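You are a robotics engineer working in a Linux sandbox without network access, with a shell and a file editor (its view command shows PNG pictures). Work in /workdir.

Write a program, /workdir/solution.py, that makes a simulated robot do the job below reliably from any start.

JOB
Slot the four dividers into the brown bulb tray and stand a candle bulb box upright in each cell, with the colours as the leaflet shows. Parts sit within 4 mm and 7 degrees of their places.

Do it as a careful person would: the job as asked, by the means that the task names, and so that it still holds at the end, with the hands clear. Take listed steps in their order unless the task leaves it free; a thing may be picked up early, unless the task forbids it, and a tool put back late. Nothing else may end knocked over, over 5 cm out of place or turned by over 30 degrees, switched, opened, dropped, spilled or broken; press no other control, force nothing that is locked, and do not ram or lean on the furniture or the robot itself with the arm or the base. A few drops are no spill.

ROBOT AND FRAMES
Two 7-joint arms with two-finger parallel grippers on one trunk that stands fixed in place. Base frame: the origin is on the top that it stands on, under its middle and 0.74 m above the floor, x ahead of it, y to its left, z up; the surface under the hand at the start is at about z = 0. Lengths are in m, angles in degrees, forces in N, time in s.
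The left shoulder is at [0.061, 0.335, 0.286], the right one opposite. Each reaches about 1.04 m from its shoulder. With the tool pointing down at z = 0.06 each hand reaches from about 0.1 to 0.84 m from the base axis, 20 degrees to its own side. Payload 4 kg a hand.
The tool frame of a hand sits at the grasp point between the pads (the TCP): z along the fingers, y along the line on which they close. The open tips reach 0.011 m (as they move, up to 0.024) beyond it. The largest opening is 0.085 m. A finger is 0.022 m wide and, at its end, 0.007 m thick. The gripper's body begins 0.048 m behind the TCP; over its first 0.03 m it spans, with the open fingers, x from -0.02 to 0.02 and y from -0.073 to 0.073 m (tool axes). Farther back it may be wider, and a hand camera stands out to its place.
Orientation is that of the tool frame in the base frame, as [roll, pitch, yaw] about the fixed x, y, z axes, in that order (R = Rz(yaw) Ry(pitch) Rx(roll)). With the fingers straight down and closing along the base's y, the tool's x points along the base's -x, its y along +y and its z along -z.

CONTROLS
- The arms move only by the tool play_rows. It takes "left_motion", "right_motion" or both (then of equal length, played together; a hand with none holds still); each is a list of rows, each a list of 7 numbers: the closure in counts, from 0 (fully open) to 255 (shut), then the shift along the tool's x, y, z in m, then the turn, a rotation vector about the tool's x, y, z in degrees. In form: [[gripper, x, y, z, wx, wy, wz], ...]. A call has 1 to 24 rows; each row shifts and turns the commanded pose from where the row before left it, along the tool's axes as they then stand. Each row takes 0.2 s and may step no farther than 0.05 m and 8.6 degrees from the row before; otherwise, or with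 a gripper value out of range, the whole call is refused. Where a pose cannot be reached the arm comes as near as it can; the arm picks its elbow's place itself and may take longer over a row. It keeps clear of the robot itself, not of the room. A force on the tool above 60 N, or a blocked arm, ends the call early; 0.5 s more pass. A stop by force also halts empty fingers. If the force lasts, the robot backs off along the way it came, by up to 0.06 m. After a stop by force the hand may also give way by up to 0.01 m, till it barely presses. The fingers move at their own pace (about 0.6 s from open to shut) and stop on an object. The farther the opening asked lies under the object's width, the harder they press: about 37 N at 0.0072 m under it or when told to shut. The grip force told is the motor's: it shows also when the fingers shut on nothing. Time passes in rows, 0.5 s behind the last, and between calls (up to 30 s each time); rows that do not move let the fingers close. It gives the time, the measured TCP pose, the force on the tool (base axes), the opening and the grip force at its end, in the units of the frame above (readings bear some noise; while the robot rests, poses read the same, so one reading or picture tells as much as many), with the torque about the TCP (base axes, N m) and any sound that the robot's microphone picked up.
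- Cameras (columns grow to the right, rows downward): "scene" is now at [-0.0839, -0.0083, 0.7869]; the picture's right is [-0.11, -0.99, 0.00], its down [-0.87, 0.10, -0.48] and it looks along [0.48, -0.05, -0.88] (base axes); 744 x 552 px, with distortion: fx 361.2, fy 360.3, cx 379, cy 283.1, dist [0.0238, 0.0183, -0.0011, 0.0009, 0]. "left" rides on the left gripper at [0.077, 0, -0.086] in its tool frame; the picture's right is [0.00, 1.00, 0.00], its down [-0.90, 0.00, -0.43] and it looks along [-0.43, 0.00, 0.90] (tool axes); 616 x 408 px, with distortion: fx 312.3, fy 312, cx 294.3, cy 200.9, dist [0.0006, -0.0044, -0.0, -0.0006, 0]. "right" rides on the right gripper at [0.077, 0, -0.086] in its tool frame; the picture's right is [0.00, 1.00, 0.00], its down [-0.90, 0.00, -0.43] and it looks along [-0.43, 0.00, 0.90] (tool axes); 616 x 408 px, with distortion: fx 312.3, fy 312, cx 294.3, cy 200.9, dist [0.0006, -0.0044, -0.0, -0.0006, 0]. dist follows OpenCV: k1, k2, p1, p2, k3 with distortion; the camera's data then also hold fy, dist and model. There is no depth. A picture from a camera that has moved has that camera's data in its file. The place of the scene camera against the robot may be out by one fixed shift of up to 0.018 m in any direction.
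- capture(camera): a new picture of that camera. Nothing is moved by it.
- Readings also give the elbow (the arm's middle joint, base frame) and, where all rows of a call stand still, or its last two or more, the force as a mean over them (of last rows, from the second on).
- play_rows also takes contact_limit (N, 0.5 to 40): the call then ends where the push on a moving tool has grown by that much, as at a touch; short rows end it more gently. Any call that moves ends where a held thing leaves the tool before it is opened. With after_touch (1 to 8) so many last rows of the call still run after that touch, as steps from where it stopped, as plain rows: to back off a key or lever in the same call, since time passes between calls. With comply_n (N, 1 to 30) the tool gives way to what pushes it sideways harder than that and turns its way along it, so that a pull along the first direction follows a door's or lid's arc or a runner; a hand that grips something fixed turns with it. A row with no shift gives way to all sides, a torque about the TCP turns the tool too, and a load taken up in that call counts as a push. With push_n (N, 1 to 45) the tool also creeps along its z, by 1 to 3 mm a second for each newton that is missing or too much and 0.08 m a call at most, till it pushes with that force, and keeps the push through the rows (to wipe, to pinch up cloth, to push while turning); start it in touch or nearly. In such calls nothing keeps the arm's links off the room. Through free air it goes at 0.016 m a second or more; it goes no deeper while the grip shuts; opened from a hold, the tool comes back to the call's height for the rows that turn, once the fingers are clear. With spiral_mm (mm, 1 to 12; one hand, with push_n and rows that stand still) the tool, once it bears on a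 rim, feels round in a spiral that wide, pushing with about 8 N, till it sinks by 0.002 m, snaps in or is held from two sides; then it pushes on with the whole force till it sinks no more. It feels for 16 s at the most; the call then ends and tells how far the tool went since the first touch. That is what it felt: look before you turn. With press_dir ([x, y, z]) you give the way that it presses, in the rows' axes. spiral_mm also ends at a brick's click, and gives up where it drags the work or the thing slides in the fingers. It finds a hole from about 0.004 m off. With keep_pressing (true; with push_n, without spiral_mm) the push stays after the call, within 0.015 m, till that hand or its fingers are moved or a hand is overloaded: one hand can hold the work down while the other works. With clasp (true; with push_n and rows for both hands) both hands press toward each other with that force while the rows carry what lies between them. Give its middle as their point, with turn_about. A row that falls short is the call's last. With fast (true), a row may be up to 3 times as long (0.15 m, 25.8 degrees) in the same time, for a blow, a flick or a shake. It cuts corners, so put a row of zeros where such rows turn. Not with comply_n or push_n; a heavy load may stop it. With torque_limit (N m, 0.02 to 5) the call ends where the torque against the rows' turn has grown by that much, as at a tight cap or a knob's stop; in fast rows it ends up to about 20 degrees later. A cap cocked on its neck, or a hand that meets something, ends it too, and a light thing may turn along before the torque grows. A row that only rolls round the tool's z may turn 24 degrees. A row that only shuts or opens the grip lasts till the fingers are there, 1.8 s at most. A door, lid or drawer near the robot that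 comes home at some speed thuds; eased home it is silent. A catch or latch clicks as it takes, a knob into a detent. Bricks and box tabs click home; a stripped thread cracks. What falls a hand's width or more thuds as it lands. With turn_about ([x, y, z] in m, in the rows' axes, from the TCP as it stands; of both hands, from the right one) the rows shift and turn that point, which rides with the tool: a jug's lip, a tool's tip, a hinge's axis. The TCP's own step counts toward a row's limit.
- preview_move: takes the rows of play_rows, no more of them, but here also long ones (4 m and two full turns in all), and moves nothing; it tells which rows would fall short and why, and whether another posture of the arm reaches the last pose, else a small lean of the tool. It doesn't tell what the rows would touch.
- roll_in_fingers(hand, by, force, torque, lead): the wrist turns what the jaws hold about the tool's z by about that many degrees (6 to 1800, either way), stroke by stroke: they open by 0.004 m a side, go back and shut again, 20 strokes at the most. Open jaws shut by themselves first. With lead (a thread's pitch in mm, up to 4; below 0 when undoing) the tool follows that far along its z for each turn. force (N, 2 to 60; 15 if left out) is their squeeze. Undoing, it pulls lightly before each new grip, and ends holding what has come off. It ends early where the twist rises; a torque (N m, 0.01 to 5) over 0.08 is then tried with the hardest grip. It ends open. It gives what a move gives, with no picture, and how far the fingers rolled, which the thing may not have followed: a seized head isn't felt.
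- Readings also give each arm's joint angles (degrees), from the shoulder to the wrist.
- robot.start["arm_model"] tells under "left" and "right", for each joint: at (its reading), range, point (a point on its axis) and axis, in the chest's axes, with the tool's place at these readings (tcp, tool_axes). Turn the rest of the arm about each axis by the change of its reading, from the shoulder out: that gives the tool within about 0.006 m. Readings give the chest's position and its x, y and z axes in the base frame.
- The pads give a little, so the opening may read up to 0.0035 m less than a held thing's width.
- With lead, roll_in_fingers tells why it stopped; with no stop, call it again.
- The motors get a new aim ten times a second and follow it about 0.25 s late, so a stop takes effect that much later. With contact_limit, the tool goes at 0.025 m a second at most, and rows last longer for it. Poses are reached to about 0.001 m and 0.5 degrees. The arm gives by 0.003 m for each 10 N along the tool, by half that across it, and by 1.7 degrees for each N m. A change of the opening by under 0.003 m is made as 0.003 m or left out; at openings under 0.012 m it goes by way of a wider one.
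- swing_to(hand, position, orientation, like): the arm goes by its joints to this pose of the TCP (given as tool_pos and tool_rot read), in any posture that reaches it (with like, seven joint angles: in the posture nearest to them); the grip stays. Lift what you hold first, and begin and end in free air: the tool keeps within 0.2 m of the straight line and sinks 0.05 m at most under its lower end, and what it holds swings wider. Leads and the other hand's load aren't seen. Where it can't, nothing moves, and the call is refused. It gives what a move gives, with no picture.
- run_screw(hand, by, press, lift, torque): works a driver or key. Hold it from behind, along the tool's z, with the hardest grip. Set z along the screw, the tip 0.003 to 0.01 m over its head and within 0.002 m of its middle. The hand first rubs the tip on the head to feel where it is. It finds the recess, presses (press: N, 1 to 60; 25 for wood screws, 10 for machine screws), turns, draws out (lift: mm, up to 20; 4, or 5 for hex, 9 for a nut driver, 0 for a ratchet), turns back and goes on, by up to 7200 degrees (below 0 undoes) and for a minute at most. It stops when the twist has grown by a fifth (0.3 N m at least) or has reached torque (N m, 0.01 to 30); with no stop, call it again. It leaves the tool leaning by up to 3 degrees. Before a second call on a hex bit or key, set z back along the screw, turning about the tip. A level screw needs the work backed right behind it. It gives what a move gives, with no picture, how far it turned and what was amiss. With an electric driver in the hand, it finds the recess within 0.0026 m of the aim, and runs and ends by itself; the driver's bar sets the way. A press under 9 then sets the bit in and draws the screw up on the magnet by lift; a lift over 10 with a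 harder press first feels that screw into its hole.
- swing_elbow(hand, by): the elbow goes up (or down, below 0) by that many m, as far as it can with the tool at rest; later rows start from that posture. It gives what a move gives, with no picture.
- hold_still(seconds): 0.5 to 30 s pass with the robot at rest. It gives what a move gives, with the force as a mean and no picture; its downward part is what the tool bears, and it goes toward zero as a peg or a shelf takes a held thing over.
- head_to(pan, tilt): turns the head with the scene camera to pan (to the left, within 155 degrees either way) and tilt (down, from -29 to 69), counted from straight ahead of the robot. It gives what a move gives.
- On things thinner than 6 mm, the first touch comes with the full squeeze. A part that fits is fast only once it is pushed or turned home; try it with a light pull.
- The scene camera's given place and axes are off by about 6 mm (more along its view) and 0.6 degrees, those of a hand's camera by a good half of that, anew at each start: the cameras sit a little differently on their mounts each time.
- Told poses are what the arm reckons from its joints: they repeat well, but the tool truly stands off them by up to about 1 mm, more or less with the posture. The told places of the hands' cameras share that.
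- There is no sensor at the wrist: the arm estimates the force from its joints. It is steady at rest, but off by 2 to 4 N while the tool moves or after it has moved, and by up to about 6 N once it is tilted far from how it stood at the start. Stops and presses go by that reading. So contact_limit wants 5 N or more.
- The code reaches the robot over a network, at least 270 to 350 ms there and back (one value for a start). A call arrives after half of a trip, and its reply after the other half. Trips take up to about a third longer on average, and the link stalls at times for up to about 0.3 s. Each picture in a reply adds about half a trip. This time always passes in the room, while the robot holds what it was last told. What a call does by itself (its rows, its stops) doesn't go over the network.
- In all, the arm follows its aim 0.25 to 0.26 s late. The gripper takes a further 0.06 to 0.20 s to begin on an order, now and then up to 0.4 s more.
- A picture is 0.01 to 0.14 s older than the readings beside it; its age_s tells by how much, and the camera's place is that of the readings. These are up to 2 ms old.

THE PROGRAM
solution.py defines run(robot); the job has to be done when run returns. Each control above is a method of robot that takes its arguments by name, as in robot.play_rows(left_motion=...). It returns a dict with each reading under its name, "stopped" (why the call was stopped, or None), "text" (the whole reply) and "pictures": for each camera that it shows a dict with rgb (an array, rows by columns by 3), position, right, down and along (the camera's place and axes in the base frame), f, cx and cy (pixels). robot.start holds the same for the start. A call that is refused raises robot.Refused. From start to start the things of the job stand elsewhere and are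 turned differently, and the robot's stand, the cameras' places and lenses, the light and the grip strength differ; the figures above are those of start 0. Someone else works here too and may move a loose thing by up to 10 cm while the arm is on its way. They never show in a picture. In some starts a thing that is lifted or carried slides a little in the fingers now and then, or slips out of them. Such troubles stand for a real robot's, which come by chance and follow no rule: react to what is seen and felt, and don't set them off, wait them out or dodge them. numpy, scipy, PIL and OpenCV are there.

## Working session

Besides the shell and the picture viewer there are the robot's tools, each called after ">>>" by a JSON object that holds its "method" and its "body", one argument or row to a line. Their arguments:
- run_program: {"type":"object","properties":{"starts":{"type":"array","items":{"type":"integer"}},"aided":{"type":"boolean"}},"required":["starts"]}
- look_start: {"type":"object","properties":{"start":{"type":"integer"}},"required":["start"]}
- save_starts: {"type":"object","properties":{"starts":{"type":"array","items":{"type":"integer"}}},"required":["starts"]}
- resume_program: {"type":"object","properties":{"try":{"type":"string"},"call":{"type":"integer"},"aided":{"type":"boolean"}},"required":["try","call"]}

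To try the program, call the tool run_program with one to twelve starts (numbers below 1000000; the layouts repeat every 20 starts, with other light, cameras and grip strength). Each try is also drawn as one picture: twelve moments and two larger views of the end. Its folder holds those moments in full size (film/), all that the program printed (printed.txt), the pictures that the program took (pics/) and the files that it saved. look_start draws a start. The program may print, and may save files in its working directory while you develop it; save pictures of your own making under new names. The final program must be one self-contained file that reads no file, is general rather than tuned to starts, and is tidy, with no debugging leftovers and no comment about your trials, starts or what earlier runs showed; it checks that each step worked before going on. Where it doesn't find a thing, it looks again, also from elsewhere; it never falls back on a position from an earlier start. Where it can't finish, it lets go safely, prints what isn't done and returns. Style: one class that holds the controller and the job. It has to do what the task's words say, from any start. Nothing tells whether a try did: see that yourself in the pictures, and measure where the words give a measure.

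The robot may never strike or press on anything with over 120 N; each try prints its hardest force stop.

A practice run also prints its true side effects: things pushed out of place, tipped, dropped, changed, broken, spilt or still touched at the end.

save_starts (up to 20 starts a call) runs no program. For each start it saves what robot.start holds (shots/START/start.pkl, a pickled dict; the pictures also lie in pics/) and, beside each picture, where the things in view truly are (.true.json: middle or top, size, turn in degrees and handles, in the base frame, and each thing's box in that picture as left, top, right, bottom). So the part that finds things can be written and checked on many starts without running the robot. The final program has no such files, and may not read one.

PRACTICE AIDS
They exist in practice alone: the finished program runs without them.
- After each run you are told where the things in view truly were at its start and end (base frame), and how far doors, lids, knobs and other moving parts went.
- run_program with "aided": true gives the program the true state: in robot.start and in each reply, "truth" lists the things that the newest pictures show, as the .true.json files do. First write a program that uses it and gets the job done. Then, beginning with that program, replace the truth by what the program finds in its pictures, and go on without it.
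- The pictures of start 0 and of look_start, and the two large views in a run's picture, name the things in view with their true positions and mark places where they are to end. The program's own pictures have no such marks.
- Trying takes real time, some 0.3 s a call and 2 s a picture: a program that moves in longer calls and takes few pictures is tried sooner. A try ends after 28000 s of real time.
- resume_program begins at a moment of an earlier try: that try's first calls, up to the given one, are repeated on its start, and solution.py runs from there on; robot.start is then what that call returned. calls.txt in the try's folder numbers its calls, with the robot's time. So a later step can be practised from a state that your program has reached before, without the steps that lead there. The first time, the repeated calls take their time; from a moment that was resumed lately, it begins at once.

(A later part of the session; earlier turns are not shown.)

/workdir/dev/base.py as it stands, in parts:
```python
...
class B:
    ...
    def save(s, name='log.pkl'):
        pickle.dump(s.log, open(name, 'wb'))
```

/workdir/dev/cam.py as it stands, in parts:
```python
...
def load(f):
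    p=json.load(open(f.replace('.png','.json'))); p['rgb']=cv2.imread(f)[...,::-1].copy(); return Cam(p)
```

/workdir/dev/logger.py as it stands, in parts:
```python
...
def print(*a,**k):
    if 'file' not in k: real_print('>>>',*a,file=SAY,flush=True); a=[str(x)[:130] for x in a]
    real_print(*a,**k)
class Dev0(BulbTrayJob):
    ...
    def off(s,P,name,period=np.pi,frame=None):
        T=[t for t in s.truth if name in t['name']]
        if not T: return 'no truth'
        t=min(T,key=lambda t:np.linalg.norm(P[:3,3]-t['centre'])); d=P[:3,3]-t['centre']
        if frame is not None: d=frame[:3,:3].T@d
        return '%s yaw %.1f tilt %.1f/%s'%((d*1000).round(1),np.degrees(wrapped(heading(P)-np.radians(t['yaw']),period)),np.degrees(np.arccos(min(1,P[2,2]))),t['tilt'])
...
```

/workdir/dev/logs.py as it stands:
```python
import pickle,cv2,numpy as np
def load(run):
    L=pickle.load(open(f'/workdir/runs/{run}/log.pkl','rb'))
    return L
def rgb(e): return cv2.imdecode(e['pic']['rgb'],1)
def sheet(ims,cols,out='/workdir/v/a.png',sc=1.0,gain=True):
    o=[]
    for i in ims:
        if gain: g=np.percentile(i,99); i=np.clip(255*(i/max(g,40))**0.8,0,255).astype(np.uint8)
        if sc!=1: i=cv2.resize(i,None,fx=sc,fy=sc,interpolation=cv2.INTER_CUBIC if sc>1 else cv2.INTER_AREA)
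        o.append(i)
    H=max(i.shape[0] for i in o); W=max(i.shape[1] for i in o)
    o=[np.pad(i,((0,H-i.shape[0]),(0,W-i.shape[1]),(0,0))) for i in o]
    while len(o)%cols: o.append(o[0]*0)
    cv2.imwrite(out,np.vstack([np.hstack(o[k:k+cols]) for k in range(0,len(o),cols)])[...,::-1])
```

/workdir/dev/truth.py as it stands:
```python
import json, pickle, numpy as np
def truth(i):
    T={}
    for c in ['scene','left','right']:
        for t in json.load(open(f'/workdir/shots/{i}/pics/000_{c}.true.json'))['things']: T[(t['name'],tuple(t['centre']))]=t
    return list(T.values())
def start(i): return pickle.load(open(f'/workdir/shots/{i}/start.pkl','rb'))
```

```bash
cd /workdir; sed -n 1450,1790p solution.py
```

```text
    def slot_divider(self, slot):
        """Takes a divider and slots it into the tray."""
        kind = SLOTS[slot][0]
        targets = [self.slot_pose(slot) @ upright(0, 0, 0, turn) for turn in (0, np.pi)]
        ignore, short = ["tray", *self.seated.values()], STOP_SHORT[kind]
        hand = self.take_divider(
            kind, lambda hand, grasp: self.plan_drop_off(hand, inverse(grasp), targets, 0.014, ignore, short))
        target = self.carry_over(hand, targets, ignore, short)
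        target = self.refit_tray([self.look(hand)]) @ target
        self.seated[slot] = self.insert_divider(hand, target, short)

    def return_divider(self, hand):
        """Puts the held divider into a free slot of the rack."""
        free = [self.rack_pose(slot) @ upright(0, 0, 0, turn) for slot in RACK_SLOTS for turn in (0, np.pi)
                if all(apart(self.rack_pose(slot), other.pose) > 0.035 for other in self.dividers)]
        self.dividers.append(self.insert_divider(hand, self.carry_over(hand, free, ["rack"]), -0.003))

    def divider_rise(self, views, slot):
        """Notes how a divider stands in the tray; gives its higher end's rise, or None if it is not there."""
        divider, place = self.seated[slot], self.slot_pose(slot)
        shape, length = DIVIDER_SHAPES[divider.kind], divider.size[0]

        def rise_of(found):
            return found.pose[2, 3] - place[2, 3] + abs(found.pose[2, 0]) * length / 2

        starts = [place @ pose(rise * UP, (0, slope * rise / length, 0))
                  for rise, slope in ((0, 0), (0.008, 0), (0.016, 0), (0.024, 0), (0.012, 2), (0.012, -2))]
        found = best_fit(views, shape.top, starts, (0, 0.0013, 0.003, 0, 0.03, 0.02))
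        if found.support < 0.4 or rise_of(found) > SEATED:
            starts = [place @ pose(0.04 * UP, (0, tilt, 0)) for tilt in np.linspace(-0.05, 0.05, 9) / length]
            cocked = best_fit(views, shape, starts, (0.003, 0.001, 0.004, 0.02, 0.06, 0.02), self.screens(divider))
            found = cocked if cocked.support > 0.57 else found
        if found.support < 0.4 or apart(found.pose, place) > 0.006:
            return None
        divider.pose = found.pose
        return rise_of(found)

    def reseat_divider(self, hands, slot):
        """Draws a cocked divider out of the tray and slots it in afresh."""
        divider = self.seated[slot]
        goals = [divider.pose @ self.divider_grasp(facing, lean) for facing in (0, np.pi) for lean in (0, 0.2, -0.2)]
        hand, goal = self.reach_over_tray(hands, goals, 0.016)
        self.move_fully(hand, goal, step=0.01, contact_limit=7)
        self.grip_divider(hand, divider)
        divider.in_hand = inverse(self.tool(hand)) @ divider.pose
        self.load[hand] = self.seated.pop(slot)
        self.move_fully(hand, shifted(goal, 0.075 * UP), step=0.01, contact_limit=20)
        self.seated[slot] = self.insert_divider(hand, self.slot_pose(slot), STOP_SHORT[divider.kind])

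    # ------------------------------------------------------------------ a fallen divider

    def locate_fallen(self, divider, views):
        found = fit(views, DIVIDER_SHAPES[divider.kind], divider.pose, (0.0015, 0.0015, 0.0015, 0.03, 0.02, 0.02),
                    self.screens(divider))
        if found.support < 0.35:
            raise Trouble(f"the {divider.kind} divider is no longer where it was")
        divider.pose = found.pose

    def pinch(self, hand, divider):
        """Feels down to what a divider lies on and closes lightly; if that misses, it tries beside.

        A divider that is taken askew may rise between the fingers until they hold its faces.
        """
        start, opening = self.aim[hand], self.opening[hand]
        across = np.abs(start[:3, 1] @ divider.pose[:3, :3])
        width = across @ divider.size
        for aside in (0, 0.0015, -0.0015):
            if self.move(hand, start @ pose((0, aside, 0)), start @ pose((0, aside, 0.013)),
                         step=0.001, contact_limit=5):
                self.move(hand, self.aim[hand] @ pose((tip_reach(opening) - tip_reach(width) + 0.0005) * UP))
            for gap in [*np.arange(width - 0.004, 0.01, -0.004), 0][:None if across[1] > 0.3 else 1]:
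                if self.grip(hand, gap) > gap + 0.001 and self.readings[f"{hand}_grasp_force"] > 5:
                    return
            self.grip(hand, opening)
            self.move_fully(hand, start)
        raise Trouble("the fingers did not close on the fallen divider")

    @staticmethod
    def is_awkward(grasp):
        """Whether a pinch is askew, or keeps the other hand from the divider's top edge."""
        return abs(grasp[1, 1]) > 0.3 or grasp[2, 2] < -0.2 or grasp[2, 0] > 0.5

    def plan_pinch(self, hand, divider):
        """A plan to take a short divider by its ends, or the long one across its width near one end."""
        onto_face, skew = pose(turn=[(0, 1, 0), (0, 0, -1), (-1, 0, 0)]), 0.0
        holds = [onto_face @ upright(0, 0, 0, turn) for turn in (0, np.pi)]
        if divider.kind == "long":
            if divider.pose[2, 3] < RACK[2]:
                # Only upright fingers get at an edge that lies on the bench.
                skew = slope_of(divider)
            holds = [pose((along, 0, 0), (skew, 0, 0)) @ hold @ upright(0, 0, 0, np.pi / 2)
                     for hold in holds for along in (-0.073, 0.073)]
        opening = min(np.abs(holds[0][:3, 1]) @ divider.size + 0.01, FULL_OPENING)
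        back = tip_reach(opening) + 0.004 - abs(np.sin(skew)) * DIVIDER_HEIGHT / 2
        choices = []
        for hold, lean, sign in itertools.product(holds, (0, 0.15, 0.35, 0.55, 0.75), (1, -1)):
            grasp = hold @ pose(turn=(0, sign * lean, 0)) @ pose(-(back + 0.01 * lean) * UP)
            choices.append((4 * lean + 6 * self.is_awkward(grasp), divider, grasp))
        return self.plan_grasp(hand, choices, opening)

    def recover(self, divider):
        """Gets a fallen divider into a hand by its faces; gives that hand, or None."""
        for _ in range(2):
            plan = self.plan_pinch("left", divider) or self.plan_pinch("right", divider)
            if plan is None:
                break
            self.pick_up(plan, self.locate_fallen, self.pinch)
            if not self.is_awkward(plan.grasp):
                return self.hand_over(plan.hand)
            divider = self.inspect_fallen(plan.hand, self.set_aside(plan.hand))
        return None

    def hand_over(self, giver):
        """Holds a pinched divider out to the other hand, which takes it by its faces; gives that hand."""
        taker, held = self.other(giver), self.load[giver]

        def take_over(hand, divider):
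            self.grip_divider(hand, divider)
            self.load[giver] = None
            self.grip(giver, FULL_OPENING)
            self.move_fully(giver, self.aim[giver] @ pose(-0.07 * UP))

        tilt = np.arctan2(-held.in_hand[2, 1], -held.in_hand[2, 2]) / 2
        for place in MEETING_PLACES:
            goal = upright(*place, np.pi * (giver == "right")) @ pose(turn=(tilt, 0, 0))
            plan = self.best_plan([self.plan(giver, [goal @ inverse(held.in_hand)], self.opening[giver], held)])
            if plan:
                self.swing(plan)
                offered = Record(kind=held.kind, pose=self.tool(giver) @ held.in_hand, size=held.size)
                self.locate_fallen(offered, [self.look(giver)])
                plan = self.plan_grasp(taker, self.face_grasps([offered]), 0.02)
            if plan:
                self.pick_up(plan, None, take_over)
                return taker
        raise Trouble("the hands find no place to meet")

    # ------------------------------------------------------------------ the boxes

    def cell_pose(self, cell):
        row, column = cell
        return self.tray @ pose(((0.5 - row) * PITCH[0], (column - 1.5) * PITCH[1], TRAY_FLOOR + BOX[2] / 2))

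    def free_turns(self, cell):
        """The turns of a box at which the fingers on its sides keep clear of the neighbouring boxes."""
        row, column = cell
        across = (1 - row, column) not in self.seated
        along = not any((row, column + side) in self.seated for side in (-1, 1))
        return [0, np.pi] * along + [np.pi / 2, -np.pi / 2] * across

    def locate_box(self, box, views):
        expected = box.pose
        self.note_boxes(views[-1])
        found = fit_box(views[-1], box.kind, expected[:3, 3], self.screens(box))
        turn = wrapped(heading(found.pose) - heading(expected), np.pi / 2)
        if found.support < 0.45 or found.filled < 0.5:
            self.forget(box)
        if found.support < 0.45 or found.filled < 0.5 or apart(found.pose, expected) > (0.02, 0.004)[len(views) - 1]:
            raise Trouble(f"the {box.kind} box is no longer where it was")
        start = upright(*found.pose[:3, 3], heading(expected) + turn)
        box.pose = fit(views, BOX_SHAPE, start, (0.001, 0.001, 0, 0, 0, 0.02), self.screens(box)).pose

    def grip_box(self, hand, box):
        """Closes the fingers until they hold the box firmly, well short of crushing it."""
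        for attempt in range(4):
            if attempt:
                self.grip(hand, BOX[0] + 0.006)
            self.grip(hand, BOX[0] - 0.0008 - self.squeeze[hand])
            force = self.readings[f"{hand}_grasp_force"]
            if force < 2 or 9.5 < force < 14.5:
                break
            self.squeeze[hand] = np.clip(self.squeeze[hand] * 12 / force, 0.0015, self.squeeze[hand] + 0.0015)
        if force < 7:
            raise Trouble(f"the fingers did not close on the {box.kind} box")

    def take_box(self, boxes, depth):
        """Takes one of the boxes by its top; gives the hand and whether it holds it straight from above."""
        choices = [(abs(lean) / 25 + 3 * (lean != 0), box, tool_down((0, 0, BOX[2] / 2 + 0.012 - depth), facing,
                                                                    np.radians(lean)) @ pose((0, 0, -0.0118)))
                   for box in boxes for facing in ALL_ROUND[::2] for lean in (0, 12, 24, 32, 40, 52, 65, -24, -40)]
        for hand in ("right", "left"):
            plan = self.plan_grasp(hand, choices, 0.056)
            if plan:
                self.pick_up(plan, self.locate_box, self.grip_box)
                box = self.load[hand]
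                box.in_hand = box.in_hand @ upright(0, 0, 0, np.arctan2(-plan.grasp[0, 1], plan.grasp[1, 1]))
                return hand, plan.grasp[2, 2] < -0.99
        return None, False

    def measure_hold(self, view, box):
        """Finds how the box sits in the fingers, since it may have slid."""
        starts = [shifted(view.carrier @ box.in_hand, -sunk * UP) for sunk in (0, 0.006, 0.012)]
        found = best_fit([view], SQUEEZED_BOX_SHAPE, starts, (0.002, 0.0007, 0.004, 0.008, 0.03, 0.008))
        if found.support > 0.45:
            box.in_hand = inverse(view.carrier) @ found.pose

    def enter_cell(self, hand, target, sides):
        """Dips one lower corner of the box into its cell, nudges that corner out to the walls, and
        straightens the box as it goes down. Backs out and gives False if it is held up."""
        side = np.round(target[:3, :3].T @ self.tray[:3, :3] @ np.r_[sides, 0])
        corner, tilt = (side - UP) * BOX / 2, np.cross(UP, side * 0.005 / BOX)
        path = [target @ pose(corner - side * inset + (TRAY[2] - TRAY_FLOOR - depth) * UP, tilt * tilted)
                @ pose(-corner) @ inverse(self.load[hand].in_hand)
                for inset, depth, tilted in ((0, -0.052, 0), (0, -0.036, 0), (0.0025, -0.008, 1), (0.0025, 0.002, 1),
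                                             (-0.0012, 0.0045, 1), (-0.0002, 0.013, 1), (0, 0.025, 0))]
        if not (self.move(hand, *path[:3], step=0.005, contact_limit=7)
                or self.move(hand, *path[3:], step=0.002, contact_limit=10)):
            return True
        self.move_fully(hand, *[point for point in path[::-1] if point[2, 3] > self.tool(hand)[2, 3]], step=0.005)
        return False

    def stand_box(self, cell):
        """Takes a box of the cell's colour and stands it in the cell."""
        colour, turns = self.pattern[cell], self.free_turns(cell)
        depth = 0.028 if turns else 0.018
        for _ in range(3):
            self.search_bench()
            hand, straight = self.take_box([box for box in self.boxes if box.kind == colour], depth)
            if hand is None:
                raise Trouble(f"no {colour} box can be taken")
            if straight and hand == "right":
                break
            self.set_aside(hand)
        else:
            raise Trouble(f"no {colour} box can be taken from above")
        targets = [self.cell_pose(cell) @ upright(0, 0, 0, turn) for turn in turns or ALL_ROUND[::2]]
        target = self.carry_over(hand, targets, ["tray", *self.seated.values()], 0 if turns else depth)
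        row, column = cell
        inward = -1 if column == 3 else 1
        for sides in ((1 - 2 * row, inward), (1 - 2 * row, -inward), (2 * row - 1, inward), (2 * row - 1, -inward)):
            view = self.look(hand)
            self.measure_hold(view, self.load[hand])
            target = self.refit_tray([view]) @ target
            if self.enter_cell(hand, target, sides):
                tips = apply(inverse(self.load[hand].in_hand), tip_reach(BOX[0]) * UP)[2]
                self.lower(hand, target, -0.003 if turns else BOX[2] / 2 - tips + 0.002)
                self.seated[cell] = self.let_go(hand, target, BOX[0] + 0.008)
                return self.check_seated(HANDS[::-1], [cell], [self.look(hand)])
        raise Trouble(f"the {colour} box does not go into its cell")

    def box_rise(self, views, cell):
        """How far a box stands above the floor of its cell, or None if it is not there."""
        box, place = self.seated[cell], self.cell_pose(cell)
        starts = [shifted(place, rise * UP) for rise in (0, 0.012, 0.024)]
        found = best_fit(views, BOX_SHAPE, starts, (0.0015, 0.0015, 0.005, 0, 0, 0.02), self.screens(box))
        top = apply(found.pose, LATTICE[7::8] * (BOX - [0.008, 0.008, 0]))
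        coloured = max(sample(view.colours[box.kind], project(view, top)[None]).mean() for view in views)
        if found.support < 0.3 or coloured < 0.4 or apart(found.pose, place) > 0.005:
            return None
        return found.pose[2, 3] - place[2, 3]

    # ------------------------------------------------------------------ the job

    def set_up(self):
        """Finds the tray, calibrates the cameras on it, reads the leaflet and finds the boxes."""
        overview, board, sheet = self.find_fixtures()
        views = self.calibrate_hand("right")
        self.leaflet = fit(views, LEAFLET_SHAPE, self.leaflet, (0.006, 0.006, 0, 0, 0, 0.02)).pose
        self.calibrate("scene", [(self.tray, board), (self.leaflet, sheet)], 1e-5)
        for view in (overview, *views):
            self.note_boxes(view)
        self.read_leaflet(overview)
        self.search_bench()
        self.calibrate_hand("left")

    def put_away(self, hand):
        """Lifts the hand clear and sets down what it holds: in a proper place, or else right below."""
        for _ in range(3):
            with contextlib.suppress(Trouble):
                height, load = self.aim[hand][2, 3], self.load[hand]
                if height < 0.2:
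                    self.move(hand, shifted(self.aim[hand], (0.2 - height) * UP), contact_limit=12)
                if load:
                    by_faces = load.kind in DIVIDER_LENGTH and abs(load.in_hand[1, 1]) > 0.9
                    (self.return_divider if by_faces else self.set_aside)(hand)
                return
        if self.load[hand]:
            self.move(hand, shifted(self.aim[hand], -self.aim[hand][2, 3] * UP), contact_limit=7)
            self.let_go(hand, self.tool(hand) @ self.load[hand].in_hand, FULL_OPENING)

    def persist(self, step):
        """Does a step; after a mishap it frees the hands, looks at the bench again and goes on."""
        setbacks = Counter()
        while True:
            try:
                return step()
            except Trouble as trouble:
                setbacks[len(self.seated)] += 1
                if setbacks[len(self.seated)] > 5:
                    raise
                print(f"Trying again: {trouble}")
            for hand in HANDS:
                with contextlib.suppress(Trouble):
                    self.put_away(hand)
            self.dividers = []
            self.unseen = np.maximum(self.unseen, 0.3)
            if self.pattern:
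                with contextlib.suppress(Trouble):
                    self.note_boxes(self.overview())

    def fit_dividers(self):
        """Slots in the long divider and then the short ones, checking each kind before going on."""
        for kind in DIVIDER_LENGTH:
            slots = [slot for slot in SLOTS if SLOTS[slot][0] == kind]
            for slot in slots:
                if slot not in self.seated:
                    self.slot_divider(slot)
            self.check_seated(HANDS, slots)

    def fill_cells(self):
        """Fills the back row and then the front row, and checks the full tray."""
        for cell in FILLING_ORDER:
            if cell not in self.seated:
                self.stand_box(cell)
        self.check_seated(HANDS[::-1], CELLS)

    def work(self):
        try:
            for hand in HANDS:
                self.move(hand, shifted(self.aim[hand], max(0.37 - self.aim[hand][2, 3], 0.01) * UP))
            for step in (self.set_up, self.fit_dividers, self.fill_cells):
                self.persist(step)
            print("Done: the dividers and the boxes are in the tray.")
        except Trouble as trouble:
            undone = [slot for slot in SLOTS if slot not in self.seated]
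            undone += [f"box {column + 1} of the {('back', 'front')[row]} row"
                       for row, column in CELLS if (row, column) not in self.seated]
            print(f"Stopped: {trouble}. Not done: {', '.join(undone) or 'the last check'}.")
        for hand in HANDS:
            with contextlib.suppress(Trouble):
                self.put_away(hand)
                self.park(hand)


def run(robot):
    BulbTrayJob(robot).work()
```

```bash
cd /workdir; python3 - <<'E'
from PIL import Image, ImageDraw
import glob
names=['059_scene','061_left','064_left','068_scene','070_left','073_left','079_scene','081_scene','083_left','085_left','088_left','090_left']
W,H=616,408
im=Image.new('RGB',(W*3,H*4))
for i,n in enumerate(names):
    a=Image.open(f'runs/030_start119/pics/{n}.png').convert('RGB').resize((W,H))
    ImageDraw.Draw(a).text((5,5),n,fill=(255,0,0))
    im.paste(a,((i%3)*W,(i//3)*H))
im.save('/tmp/m119.png')
E
sed -n 56,110p runs/030_start119/calls.txt; cat dev/logger.py; cat dev/build.sh
```

```text
56 148.4 s play_rows
57 151.5 s swing_to
58 153.4 s play_rows
59 154.7 s head_to
60 155.0 s capture
61 157.2 s head_to
62 157.6 s capture
63 161.1 s swing_to
64 161.5 s capture
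65 164.7 s swing_to
66 165.2 s capture
67 168.0 s swing_to
68 168.4 s capture
69 174.5 s swing_to
70 174.9 s capture
71 187.7 s swing_to
72 188.1 s capture
73 191.3 s play_rows
74 191.8 s capture
75 194.7 s play_rows
76 196.4 s play_rows
77 198.6 s play_rows
78 201.1 s swing_to
79 201.4 s capture
80 202.9 s play_rows
81 207.2 s play_rows
82 208.7 s play_rows
83 210.2 s play_rows
84 216.7 s swing_to
85 217.0 s capture
86 225.3 s swing_to
87 225.7 s capture
88 227.5 s play_rows
89 231.1 s swing_to
90 231.4 s capture
91 234.7 s play_rows
92 235.0 s capture
93 237.9 s play_rows
94 239.7 s play_rows
95 242.4 s play_rows
96 248.2 s swing_to
97 248.5 s capture
98 250.1 s play_rows
99 253.0 s play_rows
100 254.4 s play_rows
101 256.0 s play_rows
102 257.4 s play_rows
103 264.1 s swing_to
104 264.4 s capture
105 267.7 s play_rows
106 268.0 s capture
107 270.8 s play_rows
108 272.3 s play_rows
109 275.1 s play_rows
110 279.3 s swing_to


# ---- development wrapper: logs pictures, truth and steps
import pickle, time, traceback, functools, inspect
np.set_printoptions(suppress=True,linewidth=200,precision=2)
SAY=open('say.txt','w'); real_print=print
def print(*a,**k):
    if 'file' not in k: real_print('>>>',*a,file=SAY,flush=True); a=[str(x)[:130] for x in a]
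    real_print(*a,**k)
class Dev0(BulbTrayJob):
    log=[]; truth=[]; depth=0
    def say(s,*a): print('%6.1f'%s.readings['clock'],*a,file=SAY,flush=True)
    def look(s,camera):
        cap=s.robot.capture; got={}
        def spy(camera): r=cap(camera=camera); got.update(r); return r
        real=s.robot; s.robot=Record(capture=spy,Refused=real.Refused)
        try: v=super().look(camera)
        finally: s.robot=real
        p=dict(got['pictures'][camera]); p['rgb']=cv2.imencode('.png',p['rgb'])[1]; s.truth=got.get('truth',[]); v.truth=s.truth; v.n=len(s.log)
        tag=' '.join(f.function for f in inspect.stack()[1:4] if f.function not in('wrap','look_at','overview','persist'))
        state=pickle.dumps({k:getattr(s,k) for k in ('mounts','tray','rack','leaflet','boxes','dividers','seated','load','pattern','wall','unseen','casts')})
        s.log.append(dict(tag=tag,cam=camera,pic=p,truth=s.truth,state=state,read={k:v for k,v in s.readings.items() if k not in('pictures','truth')}))
        return v
    def off(s,P,name,period=np.pi,frame=None):
        T=[t for t in s.truth if name in t['name']]
        if not T: return 'no truth'
        t=min(T,key=lambda t:np.linalg.norm(P[:3,3]-t['centre'])); d=P[:3,3]-t['centre']
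        if frame is not None: d=frame[:3,:3].T@d
        return '%s yaw %.1f tilt %.1f/%s'%((d*1000).round(1),np.degrees(wrapped(heading(P)-np.radians(t['yaw']),period)),np.degrees(np.arccos(min(1,P[2,2]))),t['tilt'])
    def calibrate_hand(s,h):
        V=super().calibrate_hand(h); s.say('cal',h,len(V),'tray',s.off(s.tray@pose((0,0,0.04)),'brown bulb tray',np.pi/2),'mount',((s.mounts[h]-CAMERA_MOUNT)[:3,3]*1000).round(1)); return V
    def read_leaflet(s,v): super().read_leaflet(v); s.say('pattern',''.join(s.pattern[c][0] for c in CELLS),'boxes',len(s.boxes))
    def search_bench(s):
        n=len(s.log); super().search_bench()
        if len(s.log)>n: s.say('searched',len(s.log)-n,'missing',dict(s.missing_boxes()),'boxes',len(s.boxes))
    def find_dividers(s,*a):
        super().find_dividers(*a); s.say('rack',s.off(s.rack@pose((0,0,.013)),'rack',np.pi/2),[(d.kind,s.off(d.pose,' divider',frame=d.pose)) for d in s.dividers])
    def pick_up(s,plan,*a):
        try: super().pick_up(plan,*a)
        finally: s.say(' pick',plan.hand,plan.thing.kind,plan.thing.pose[:2,3].round(2),'lean %.0f gap %.3f'%(np.degrees(np.arccos(-plan.grasp[2,2].clip(-1,1))),plan.gap),s.off(plan.thing.pose,plan.thing.kind+' ',np.pi/2,plan.thing.pose@plan.grasp),'F',s.readings[plan.hand+'_grasp_force'],'#',len(s.log)-1)
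    def measure_hold(s,view,box):
        a=view.carrier@box.in_hand; super().measure_hold(view,box); b=view.carrier@box.in_hand
        s.say('   hold was',s.off(a,box.kind+' c',np.pi/2,a),'now',s.off(b,box.kind+' c',np.pi/2,a),'#',view.n)
    def refit_tray(s,views):
        view=views[-1]; held=s.load[view.camera]; c=super().refit_tray(views); s.say('   tray',s.off(s.tray@pose((0,0,0.04)),'brown bulb tray',np.pi/2),'kept' if np.allclose(c,np.eye(4)) else '',*(['card',s.off(view.carrier@held.in_hand,held.kind+' d',np.pi,view.carrier@held.in_hand)] if held and held.kind not in COLOURS else [])); return c
    def lower(s,hand,target,*a):
        r=super().lower(hand,target,*a)
        if r>max(a[0] if a else 0,0)+0.003: s.say('   lowered to',round(r*1000,1))
        return r
    def enter_cell(s,*a):
        r=super().enter_cell(*a)
        if not r: s.say('   BLOCKED',a[2])
        return r
    def move(s,hand,*p,**o):
        r=super().move(hand,*p,**o)
        if r and (o.get('contact_limit')!=7 or 'force on the tool' not in r): s.say('   stop',r[:90],s.tool(hand)[:3,3],s.readings[hand+'_ft_force'])
        return r
    def take_reply(s,hand,reply,aim):
        h=[l for l in reply['text'].split('\n') if 'heard' in l]
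        if h: s.say('HEARD',h)
        if 'left the tool' in (reply['stopped'] or ''): s.say('SLIPPED',reply['stopped'][:40],reply[hand+'_tool_pos'],'from',s.load[hand] and s.load[hand].pose[:3,3].round(3))
        return super().take_reply(hand,reply,aim)
    def command(s,control,**a):
        try: return super().command(control,**a)
        except Trouble as t:
            s.say('REFUSED',t,{k:np.round(v,3).tolist() if k!='hand' else v for k,v in a.items()},*[(h,np.degrees(s.joints(h)).round(0).tolist(),s.tool(h)[:3,3].round(3).tolist()) for h in HANDS],[f.function for f in inspect.stack()[1:5]]); raise
    def press_home(s,*a): s.say('   PRESS',a[1]); super().press_home(*a)
    def reseat_divider(s,*a): s.say('   RESEAT',a[1],s.off(s.seated[a[1]].pose,' divider')); super().reseat_divider(*a)
    def divider_rise(s,views,slot):
        e=super().divider_rise(views,slot); s.say('   check',slot,e if e is None else (e*1000).round(1),s.off(s.slot_pose(slot),' divider')); return e
    def box_rise(s,views,cell):
        view=views[-1]; e=super().box_rise(views,cell); s.say('   check',cell,e if e is None else round(e*1000,1),s.off(s.cell_pose(cell),'bulb box',np.pi/2),'#',view.n); return e
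class Dev(Dev0):
    pass
#HOOKS
def run(robot):
    j=Dev(robot); t=time.process_time()
    try: j.work()
    finally: pickle.dump(j.log,open('log.pkl','wb')); print('cpu',round(time.process_time()-t),'pictures',len(j.log),'clock',j.readings['clock'])
#!/bin/bash
# usage: build.sh [dev [hookfile]]
cd /workdir
cat src/*.py > solution.py
if [ "$1" = dev ]; then
  if [ -n "$2" ]; then sed "/^#HOOKS/r $2" dev/logger.py >> solution.py; else cat dev/logger.py >> solution.py; fi
fi
python3 -m pyflakes solution.py 2>/dev/null | grep -v "redefinition of unused 'run'"; python3 -c "import ast;ast.parse(open('solution.py').read())"; wc -l solution.py
```

View /tmp/m119.png

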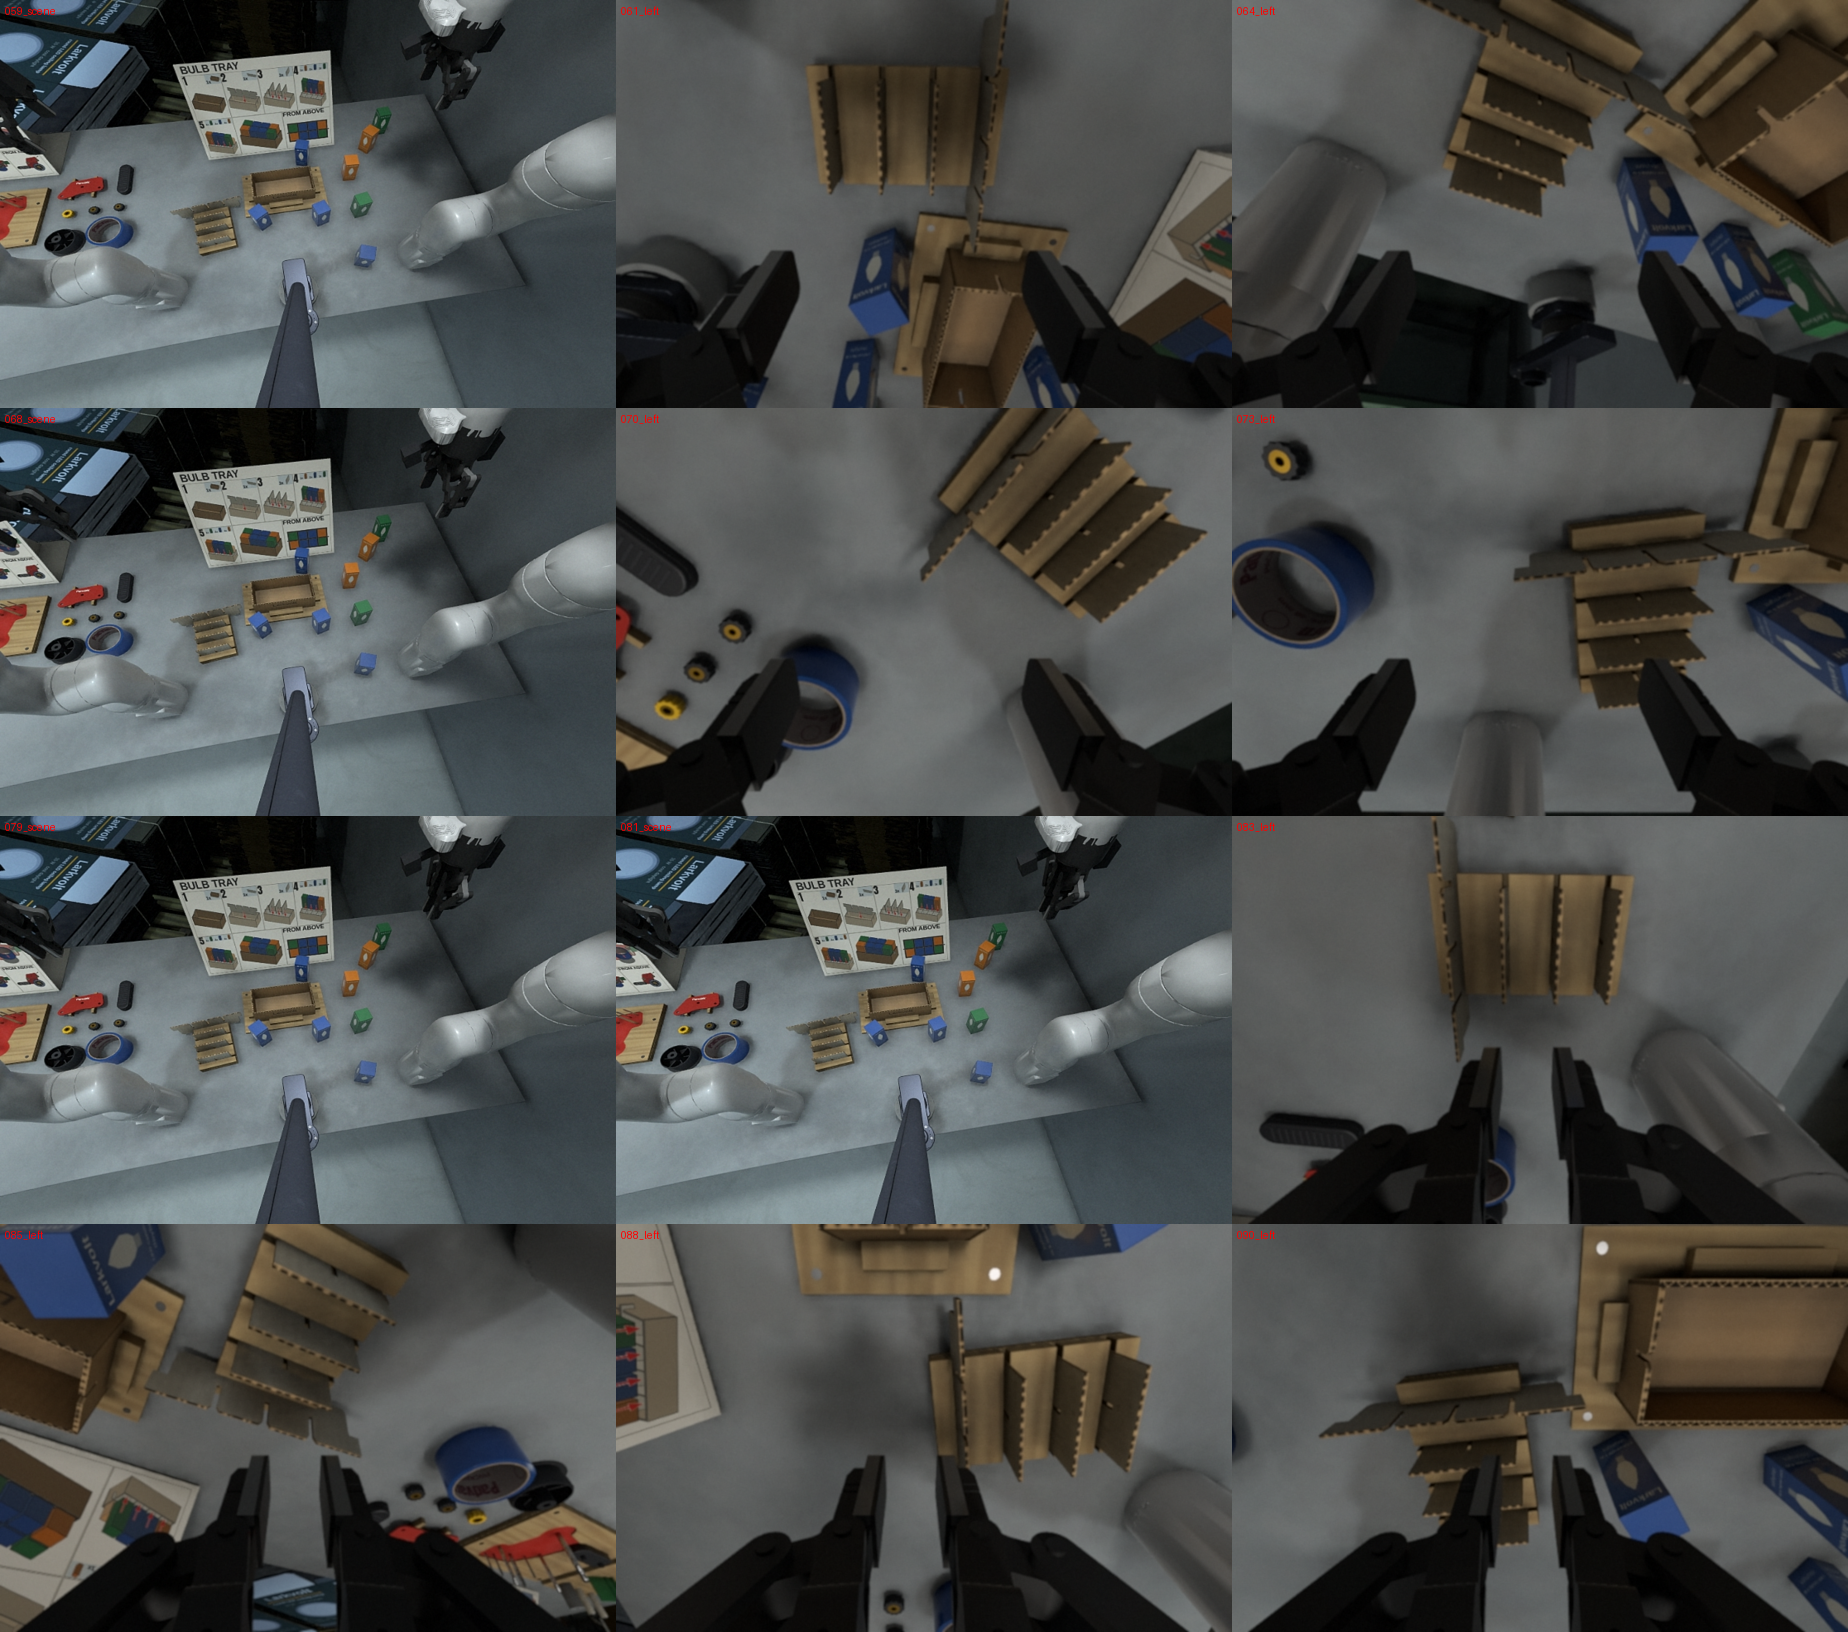

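```bash
cd /workdir; grep -H "SLIPPED" runs/*/say.txt | cut -c1-200; echo; grep -H "slipped" runs/*/printed.txt | cut -c1-160; echo; ls runs | wc -l; cat dev/off.py; dev/build.sh dev
```

```text
runs/013_start30/say.txt: 152.1 SLIPPED stopped in row 5 (left hand): the held t [0.3185, 0.3257, 0.155] from [0.32 0.33 0.04]
runs/014_start41/say.txt: 138.7 SLIPPED stopped in row 6 (left hand): the held t [0.4111, 0.2268, 0.1855] from [0.41 0.23 0.04]
runs/017_start42/say.txt: 148.6 SLIPPED stopped in row 5 (left hand): the held t [0.313, 0.1488, 0.1613] from [0.31 0.15 0.04]
runs/018_start42/say.txt: 548.6 SLIPPED stopped in row 6 (left hand): the held t [0.2046, 0.1145, 0.2066] from [0.2  0.12 0.06]
runs/018_start43/say.txt: 204.6 SLIPPED stopped in row 5 (left hand): the held t [0.3489, 0.1309, 0.1836] from [0.35 0.13 0.06]
runs/018_start43/say.txt: 364.2 SLIPPED stopped in row 5 (left hand): the held t [0.2376, 0.1006, 0.1663] from [0.24 0.1  0.04]
runs/018_start43/say.txt: 810.9 SLIPPED stopped in row 5 (left hand): the held t [0.1808, -0.04, 0.0255] from [ 0.16 -0.02  0.  ]
runs/020_start67/say.txt: 278.1 SLIPPED stopped in row 2 (left hand): the held t [0.3927, 0.2626, 0.0213] from None
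runs/020_start67/say.txt: 286.7 SLIPPED stopped in row 2 (left hand): the held t [0.392, 0.2619, 0.0233] from None
runs/020_start67/say.txt: 361.5 SLIPPED stopped in row 2 (left hand): the held t [0.3931, 0.2624, 0.0215] from None
runs/023_start72/say.txt: 210.2 SLIPPED stopped in row 2 (left hand): the held t [0.3703, 0.2745, 0.0219] from None
runs/023_start72/say.txt: 218.9 SLIPPED stopped in row 1 (left hand): the held t [0.3697, 0.2756, 0.0242] from None
runs/027_start82/say.txt: 472.9 SLIPPED stopped in row 5 (left hand): the held t [0.3114, 0.1489, 0.1558] from [0.31 0.15 0.04]
runs/029_start79/say.txt: 286.0 SLIPPED stopped in row 5 (left hand): the held t [0.177, 0.1965, 0.1574] from [0.18 0.2  0.04]
runs/029_start84/say.txt: 141.1 SLIPPED stopped in row 5 (left hand): the held t [0.2836, 0.2635, 0.1549] from [0.28 0.26 0.04]

runs/011_start9/printed.txt:Trying again: the short part slipped out of the fingers
runs/013_start30/printed.txt:Trying again: the long part slipped out of the fingers
runs/014_start41/printed.txt:Stopped: the long part slipped out of the fingers. Not done: long divider, middle divider, left divider, right divider, box 1 of t
runs/017_start42/printed.txt:Trying again: the long part slipped out of the fingers
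runs/018_start42/printed.txt:Trying again: the short part slipped out of the fingers
runs/018_start43/printed.txt:Trying again: the long part slipped out of the fingers
runs/018_start43/printed.txt:Trying again: the short part slipped out of the fingers
runs/027_start82/printed.txt:Trying again: the short part slipped out of the fingers
runs/029_start79/printed.txt:Trying again: the short part slipped out of the fingers
runs/029_start84/printed.txt:Trying again: the long part slipped out of the fingers

132
import sys; sys.path.insert(0,'/workdir/dev')
from truth import truth,start
import glob
exec(''.join(open(f).read() for f in sorted(glob.glob('/workdir/src/*.py'))))
class FakeRobot:
    class Refused(Exception): pass
    def __init__(s,st): s.start=st
def make(i):
    s=BulbTrayJob(FakeRobot(start(i))); s.readings=dict(s.readings)
    for t in truth(i):
        c,y=np.array(t['centre']),np.radians(t['yaw']); n=t['name']; kind=n.split()[0]
        if 'tray leaflet' in n: s.leaflet=upright(c[0],c[1],0,y+np.pi/2)@pose((-0.0965,0,0))
        elif 'bulb tray' in n: s.tray=upright(c[0],c[1],0,y+np.pi/2); s.wall=c[1]-0.595
        elif 'rack' in n: s.rack=upright(c[0],c[1],0,y)
        elif 'bulb box' in n: s.boxes.append(Record(kind=kind,pose=upright(*c,y),size=BOX))
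        elif ' divider' in n: s.dividers.append(Record(kind=kind,pose=upright(*c,y),size=np.array([DIVIDER_LENGTH[kind],CARD,DIVIDER_HEIGHT])))
    def swing(p):
        hand,j=p.hand,p.joints
        s.readings[hand+'_joint angles']=np.degrees(j); T=s.forward(hand,j[None])[0][0]
        s.readings[hand+'_tool_pos']=T[:3,3]; s.readings[hand+'_tool_rot']=Rotation.from_matrix(T[:3,:3]).as_euler('xyz',degrees=True); s.aim[hand]=T
    s.swing=swing
    for h in HANDS: s.park(h)
    return s
import logs
np.set_printoptions(suppress=True,linewidth=200,precision=2)
def blank(i):
    s=BulbTrayJob(FakeRobot(start(i%20))); s.readings=dict(s.readings); return s
def replay(s,e):
    s.readings=dict(e['read']); s.robot.capture=lambda camera:{'pictures':{camera:dict(e['pic'],rgb=logs.rgb(e))}}
    for h in HANDS: s.opening[h]=s.readings[h+'_grip_width']
    v=s.look(e['cam']); v.truth=e.get('truth'); v.tag=e['tag']; return v
def tpose(T,name):
    o=[]
    for t in T:
        c,y=np.array(t['centre']),np.radians(t['yaw'])
        if name in t['name']:
            o.append(upright(c[0],c[1],0,y+np.pi/2)@pose((-0.0965,0,0)) if 'leaflet' in name else upright(c[0],c[1],0,y+np.pi/2) if 'tray' in name else upright(c[0],c[1],0,y) if 'rack' in name else upright(*c,y))
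    return o
def show(v,sc=1,mask=False):
    im=np.clip(v.image,0,None)**0.8*150
    if mask: im[...,0]+=60*(v.nearness>0)
    return cv2.resize(np.clip(im,0,255).astype(np.uint8),None,fx=sc,fy=sc,interpolation=cv2.INTER_CUBIC)
def draw(im,v,frame,lines,col=(255,0,255),sc=1):
    for l in lines:
        p=(project(v,apply(frame,l[:6].reshape(2,3)))+.5)*sc-.5
        if p.min()>-5e3: cv2.line(im,np.int32(p[0]*8),np.int32(p[1]*8),col,1,cv2.LINE_AA,3)
def drawfit(im,v,f,sc=1):
    for p in f.parts:
        if p.view is v:
            for q,w,n in zip(project(v,apply(f.pose,p.points)),p.weights,p.normals):
                q=(q+.5)*sc-.5; d=n[::-1]*[1,-1]*2*sc; cv2.line(im,np.int32((q-d)*8),np.int32((q+d)*8),(int(255*(1-w)),int(255*w),0),1,cv2.LINE_AA,3)
def err(a,b,period=np.pi): return np.r_[(a[:3,3]-b[:3,3])*1000,np.degrees(wrapped(heading(a)-heading(b),period))]
RICH=['005_start0']+['007_start%d'%i for i in (1,2,3,4)]+['008_start%d'%i for i in (4,5,6,7,8,9)]
def calibrated(r):
    import pickle
    M=pickle.load(open('/workdir/v/mounts.pkl','rb')); s=blank(int(r.split('start')[1]))
    for h in HANDS: s.mounts[h]=M[r,h]
    return s,logs.load(r)
def strip(v,F,w,h,res,marks=(-0.0015,0.0015)):
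    u,vv=np.meshgrid(np.arange(-w/2,w/2,res),np.arange(h/2,-h/2,-res))
    im=cv2.remap(v.image,project(v,apply(F,np.dstack([u,vv,0*u]))).astype(np.float32),None,cv2.INTER_CUBIC)
    im=np.clip(im,0,None)**0.8*190; im=np.clip(im,0,255).astype(np.uint8)
    for g in marks:
        y=int(round((h/2-g)/res)); im[y,::6]=(0,255,255)
    return im
LEAN=['009_start%d'%i for i in list(range(10,20))+[0,1]]
def num(r): return int(r.split('start')[1])
def first_truth(r,L):
    T=list(truth(num(r)))
    for e in L:
        if e['tag'].split()[0] in ('gripped','carried'): break
        for t in e['truth']:
            if not any(u['name']==t['name'] and np.linalg.norm(np.subtract(u['centre'],t['centre']))<0.012 for u in T): T.append(t)
    return T
import pickle
def restore(r,k,L=None):
    L=L or logs.load(r); e=L[k]; s=blank(num(r)); vars(s).update(pickle.loads(e['state']))
    for c in s.casts: s.casts[c]=list(s.casts[c])
    v=replay(s,e); s.aim={h:s.tool(h) for h in HANDS}; return s,v

def fake_swing(s):
    def swing(p):
        hand,j=p.hand,p.joints
        s.readings[hand+'_joint angles']=np.degrees(j); T=s.forward(hand,j[None])[0][0]
        s.readings[hand+'_tool_pos']=T[:3,3]; s.readings[hand+'_tool_rot']=Rotation.from_matrix(T[:3,:3]).as_euler('xyz',degrees=True); s.aim[hand]=T
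    return swing
1863 solution.py
```

>>> {"method": "run_program", "body": {
  "starts": [119],
  "aided": true
}}

```text
start 119: the program ran to its end; ended at 660 s after 299 calls; force stops 0; side effects: none; picture: runs/031_start119/film.png
truly, at the start (base frame, m): long divider middle [0.296, 0.215, 0.039], turned -83.0 degrees; short divider middle [0.177, 0.2, 0.039], turned -83.0 degrees; short divider middle [0.216, 0.205, 0.039], turned -83.0 degrees; short divider middle [0.256, 0.21, 0.039], turned -83.0 degrees; green candle bulb box middle [0.556, -0.363, 0.05], turned 93.0 degrees; blue candle bulb box middle [0.063, -0.184, 0.05], turned 159.0 degrees; blue candle bulb box middle [0.231, 0.071, 0.05], turned 32.0 degrees; orange candle bulb box middle [0.369, -0.214, 0.05], turned 176.0 degrees; orange candle bulb box middle [0.479, -0.301, 0.05], turned -141.0 degrees; blue candle bulb box middle [0.455, -0.081, 0.05], turned 161.0 degrees; blue candle bulb box middle [0.217, -0.097, 0.05], turned -73.0 degrees; green candle bulb box middle [0.226, -0.214, 0.05], turned 10.0 degrees; bulb tray leaflet middle [0.607, 0.012, 0.133], turned -90.0 degrees; brown bulb tray middle [0.34, -0.005, 0.04], turned -90.0 degrees; divider rack middle [0.236, 0.208, 0.013], turned -83.0 degrees; blue tape roll middle [0.262, 0.485, 0.024], turned -90.0 degrees
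truly, at the end (base frame, m): long divider middle [0.339, -0.005, 0.042], turned -90.0 degrees; short divider middle [0.339, -0.049, 0.042], turned 0.0 degrees; short divider middle [0.339, 0.038, 0.042], turned 0.0 degrees; short divider middle [0.339, -0.005, 0.042], turned 180.0 degrees; green candle bulb box middle [0.36, 0.061, 0.063], turned 90.0 degrees; blue candle bulb box middle [0.318, -0.027, 0.063], turned -91.0 degrees; blue candle bulb box middle [0.318, 0.016, 0.063], turned 0.0 degrees; orange candle bulb box middle [0.36, -0.071, 0.063], turned -180.0 degrees; orange candle bulb box middle [0.318, 0.06, 0.063], turned -91.0 degrees; blue candle bulb box middle [0.36, -0.027, 0.063], turned 90.0 degrees; blue candle bulb box middle [0.36, 0.016, 0.063], turned -90.0 degrees; green candle bulb box middle [0.318, -0.071, 0.063], turned 0.0 degrees; blue tape roll middle [0.262, 0.485, 0.024], turned -90.0 degrees; black thumb nut middle [0.357, 0.481, 0.008], turned -90.0 degrees; grip shell middle [0.465, 0.474, 0.009], turned 0.0 degrees; black thumb nut middle [0.357, 0.548, 0.008], turned -90.0 degrees
Done: the dividers and the boxes are in the tray.
cpu 31 pictures 74 clock 659.7
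```

```bash
cd /workdir; dev/build.sh; cmp solution.py v/clean2.py && echo restored; head -20 runs/031_start119/say.txt
cat > /tmp/t.py <<'E'
exec(open('/workdir/dev/off.py').read())
r='031_start119'; L=logs.load(r)
for k,e in enumerate(L[:40]): print(k,e['cam'],e['tag'])
E
python3 /tmp/t.py | tail -22
```

```text
1784 solution.py
restored
  52.4 cal right 7 tray [-1.1 -0.5 -0. ] yaw 0.1 tilt 0.0/0 mount [ 1.5  0.4 -2.5]
  52.4 pattern obbggbbo boxes 8
 107.6 cal left 7 tray [-0.5 -0.5 -0. ] yaw 0.3 tilt 0.0/0 mount [-3.2  0.   2.2]
 125.2 rack [ 0.4 -0.7  0. ] yaw -0.0 tilt 0.0/0 [('short', '[-0.   0.2  0. ] yaw -0.2 tilt 0.1/0'), ('short', '[0.3 0.5 0. ] yaw -0.2 tilt 0.1/0'), ('short', '[ 0.6 -1.2  0.2] yaw 0.2 tilt 3.3/0'), ('long', '[ 0.6 -0.1  0. ] yaw -0.1 tilt 0.0/0')]
 149.4  pick left long [0.3  0.21] lean 0 gap 0.013 [-0.6  0.3 -0. ] yaw -0.3 tilt 0.0/0 F 34.7 # 19
 151.9    tray [-0.2 -1.  -0. ] yaw 0.1 tilt 0.0/0  card [ 0.8 -0.  -0.4] yaw -0.6 tilt 0.1/0
 171.8    tray [-0.6 -0.8 -0. ] yaw 0.2 tilt 0.0/0 
 171.8    check long divider 1.2 [-0.6  0.2 -0. ] yaw 0.2 tilt 0.0/1
 189.3  pick left short [0.26 0.21] lean 0 gap 0.013 [ 0.6 -0.1 -0.3] yaw 0.2 tilt 0.0/0 F 35.4 # 24
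 194.2    tray [-0.6 -0.2 -0. ] yaw 0.1 tilt 0.0/0  card [0.8 0.5 0.1] yaw -0.7 tilt 0.1/0
 220.6  pick left short [0.22 0.2 ] lean 15 gap 0.013 [ 0.3 -0.2 -0.1] yaw 0.2 tilt 0.0/0 F 35.2 # 27
 224.8    tray [-0.7 -1.  -0. ] yaw 0.1 tilt 0.0/0  card [ 0.4 -0.2  0. ] yaw 0.1 tilt 0.0/0
 248.0  pick left short [0.18 0.2 ] lean 15 gap 0.022 [-0.   0.4  0. ] yaw 0.2 tilt 0.0/0 F 35.3 # 30
 252.2    tray [-0.6 -0.8 -0. ] yaw 0.3 tilt 0.0/0  card [-0.6 -0.3  0.1] yaw -0.2 tilt 0.1/0
 274.7    tray [-1.  -0.7 -0. ] yaw 0.3 tilt 0.0/0 
 274.7    check middle divider -0.3 [-1.  -0.7 -0. ] yaw -89.7 tilt 0.0/0
 274.7    check left divider 0.3 [-1.2  0.3 -0. ] yaw 0.3 tilt 0.0/0
 274.7    check right divider 0.0 [-0.7 -0.7 -0. ] yaw 0.3 tilt 0.0/0
 296.1  pick right orange [ 0.37 -0.21] lean 0 gap 0.068 [-0.3  0.6  0. ] yaw 0.0 tilt 0.0/0 F 11.4 # 35
 298.1    hold was [ 0.3 -0.2  0. ] yaw -0.5 tilt 0.1/0 now [ 0.3 -0.2 -0.1] yaw -0.4 tilt 0.4/0 # 36
18 left pick_up pick_up take_divider
19 left pick_up pick_up take_divider
20 left slot_divider fit_dividers
21 left tray_views check_seated
22 left tray_views check_seated
23 left pick_up pick_up take_divider
24 left pick_up pick_up take_divider
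25 left slot_divider fit_dividers
26 left pick_up pick_up take_divider
27 left pick_up pick_up take_divider
28 left slot_divider fit_dividers
29 left pick_up pick_up take_divider
30 left pick_up pick_up take_divider
31 left slot_divider fit_dividers
32 left tray_views check_seated
33 left tray_views check_seated
34 right pick_up pick_up take_box
35 right pick_up pick_up take_box
36 right stand_box fill_cells
37 right stand_box fill_cells
38 right pick_up pick_up take_box
39 right pick_up pick_up take_box
```

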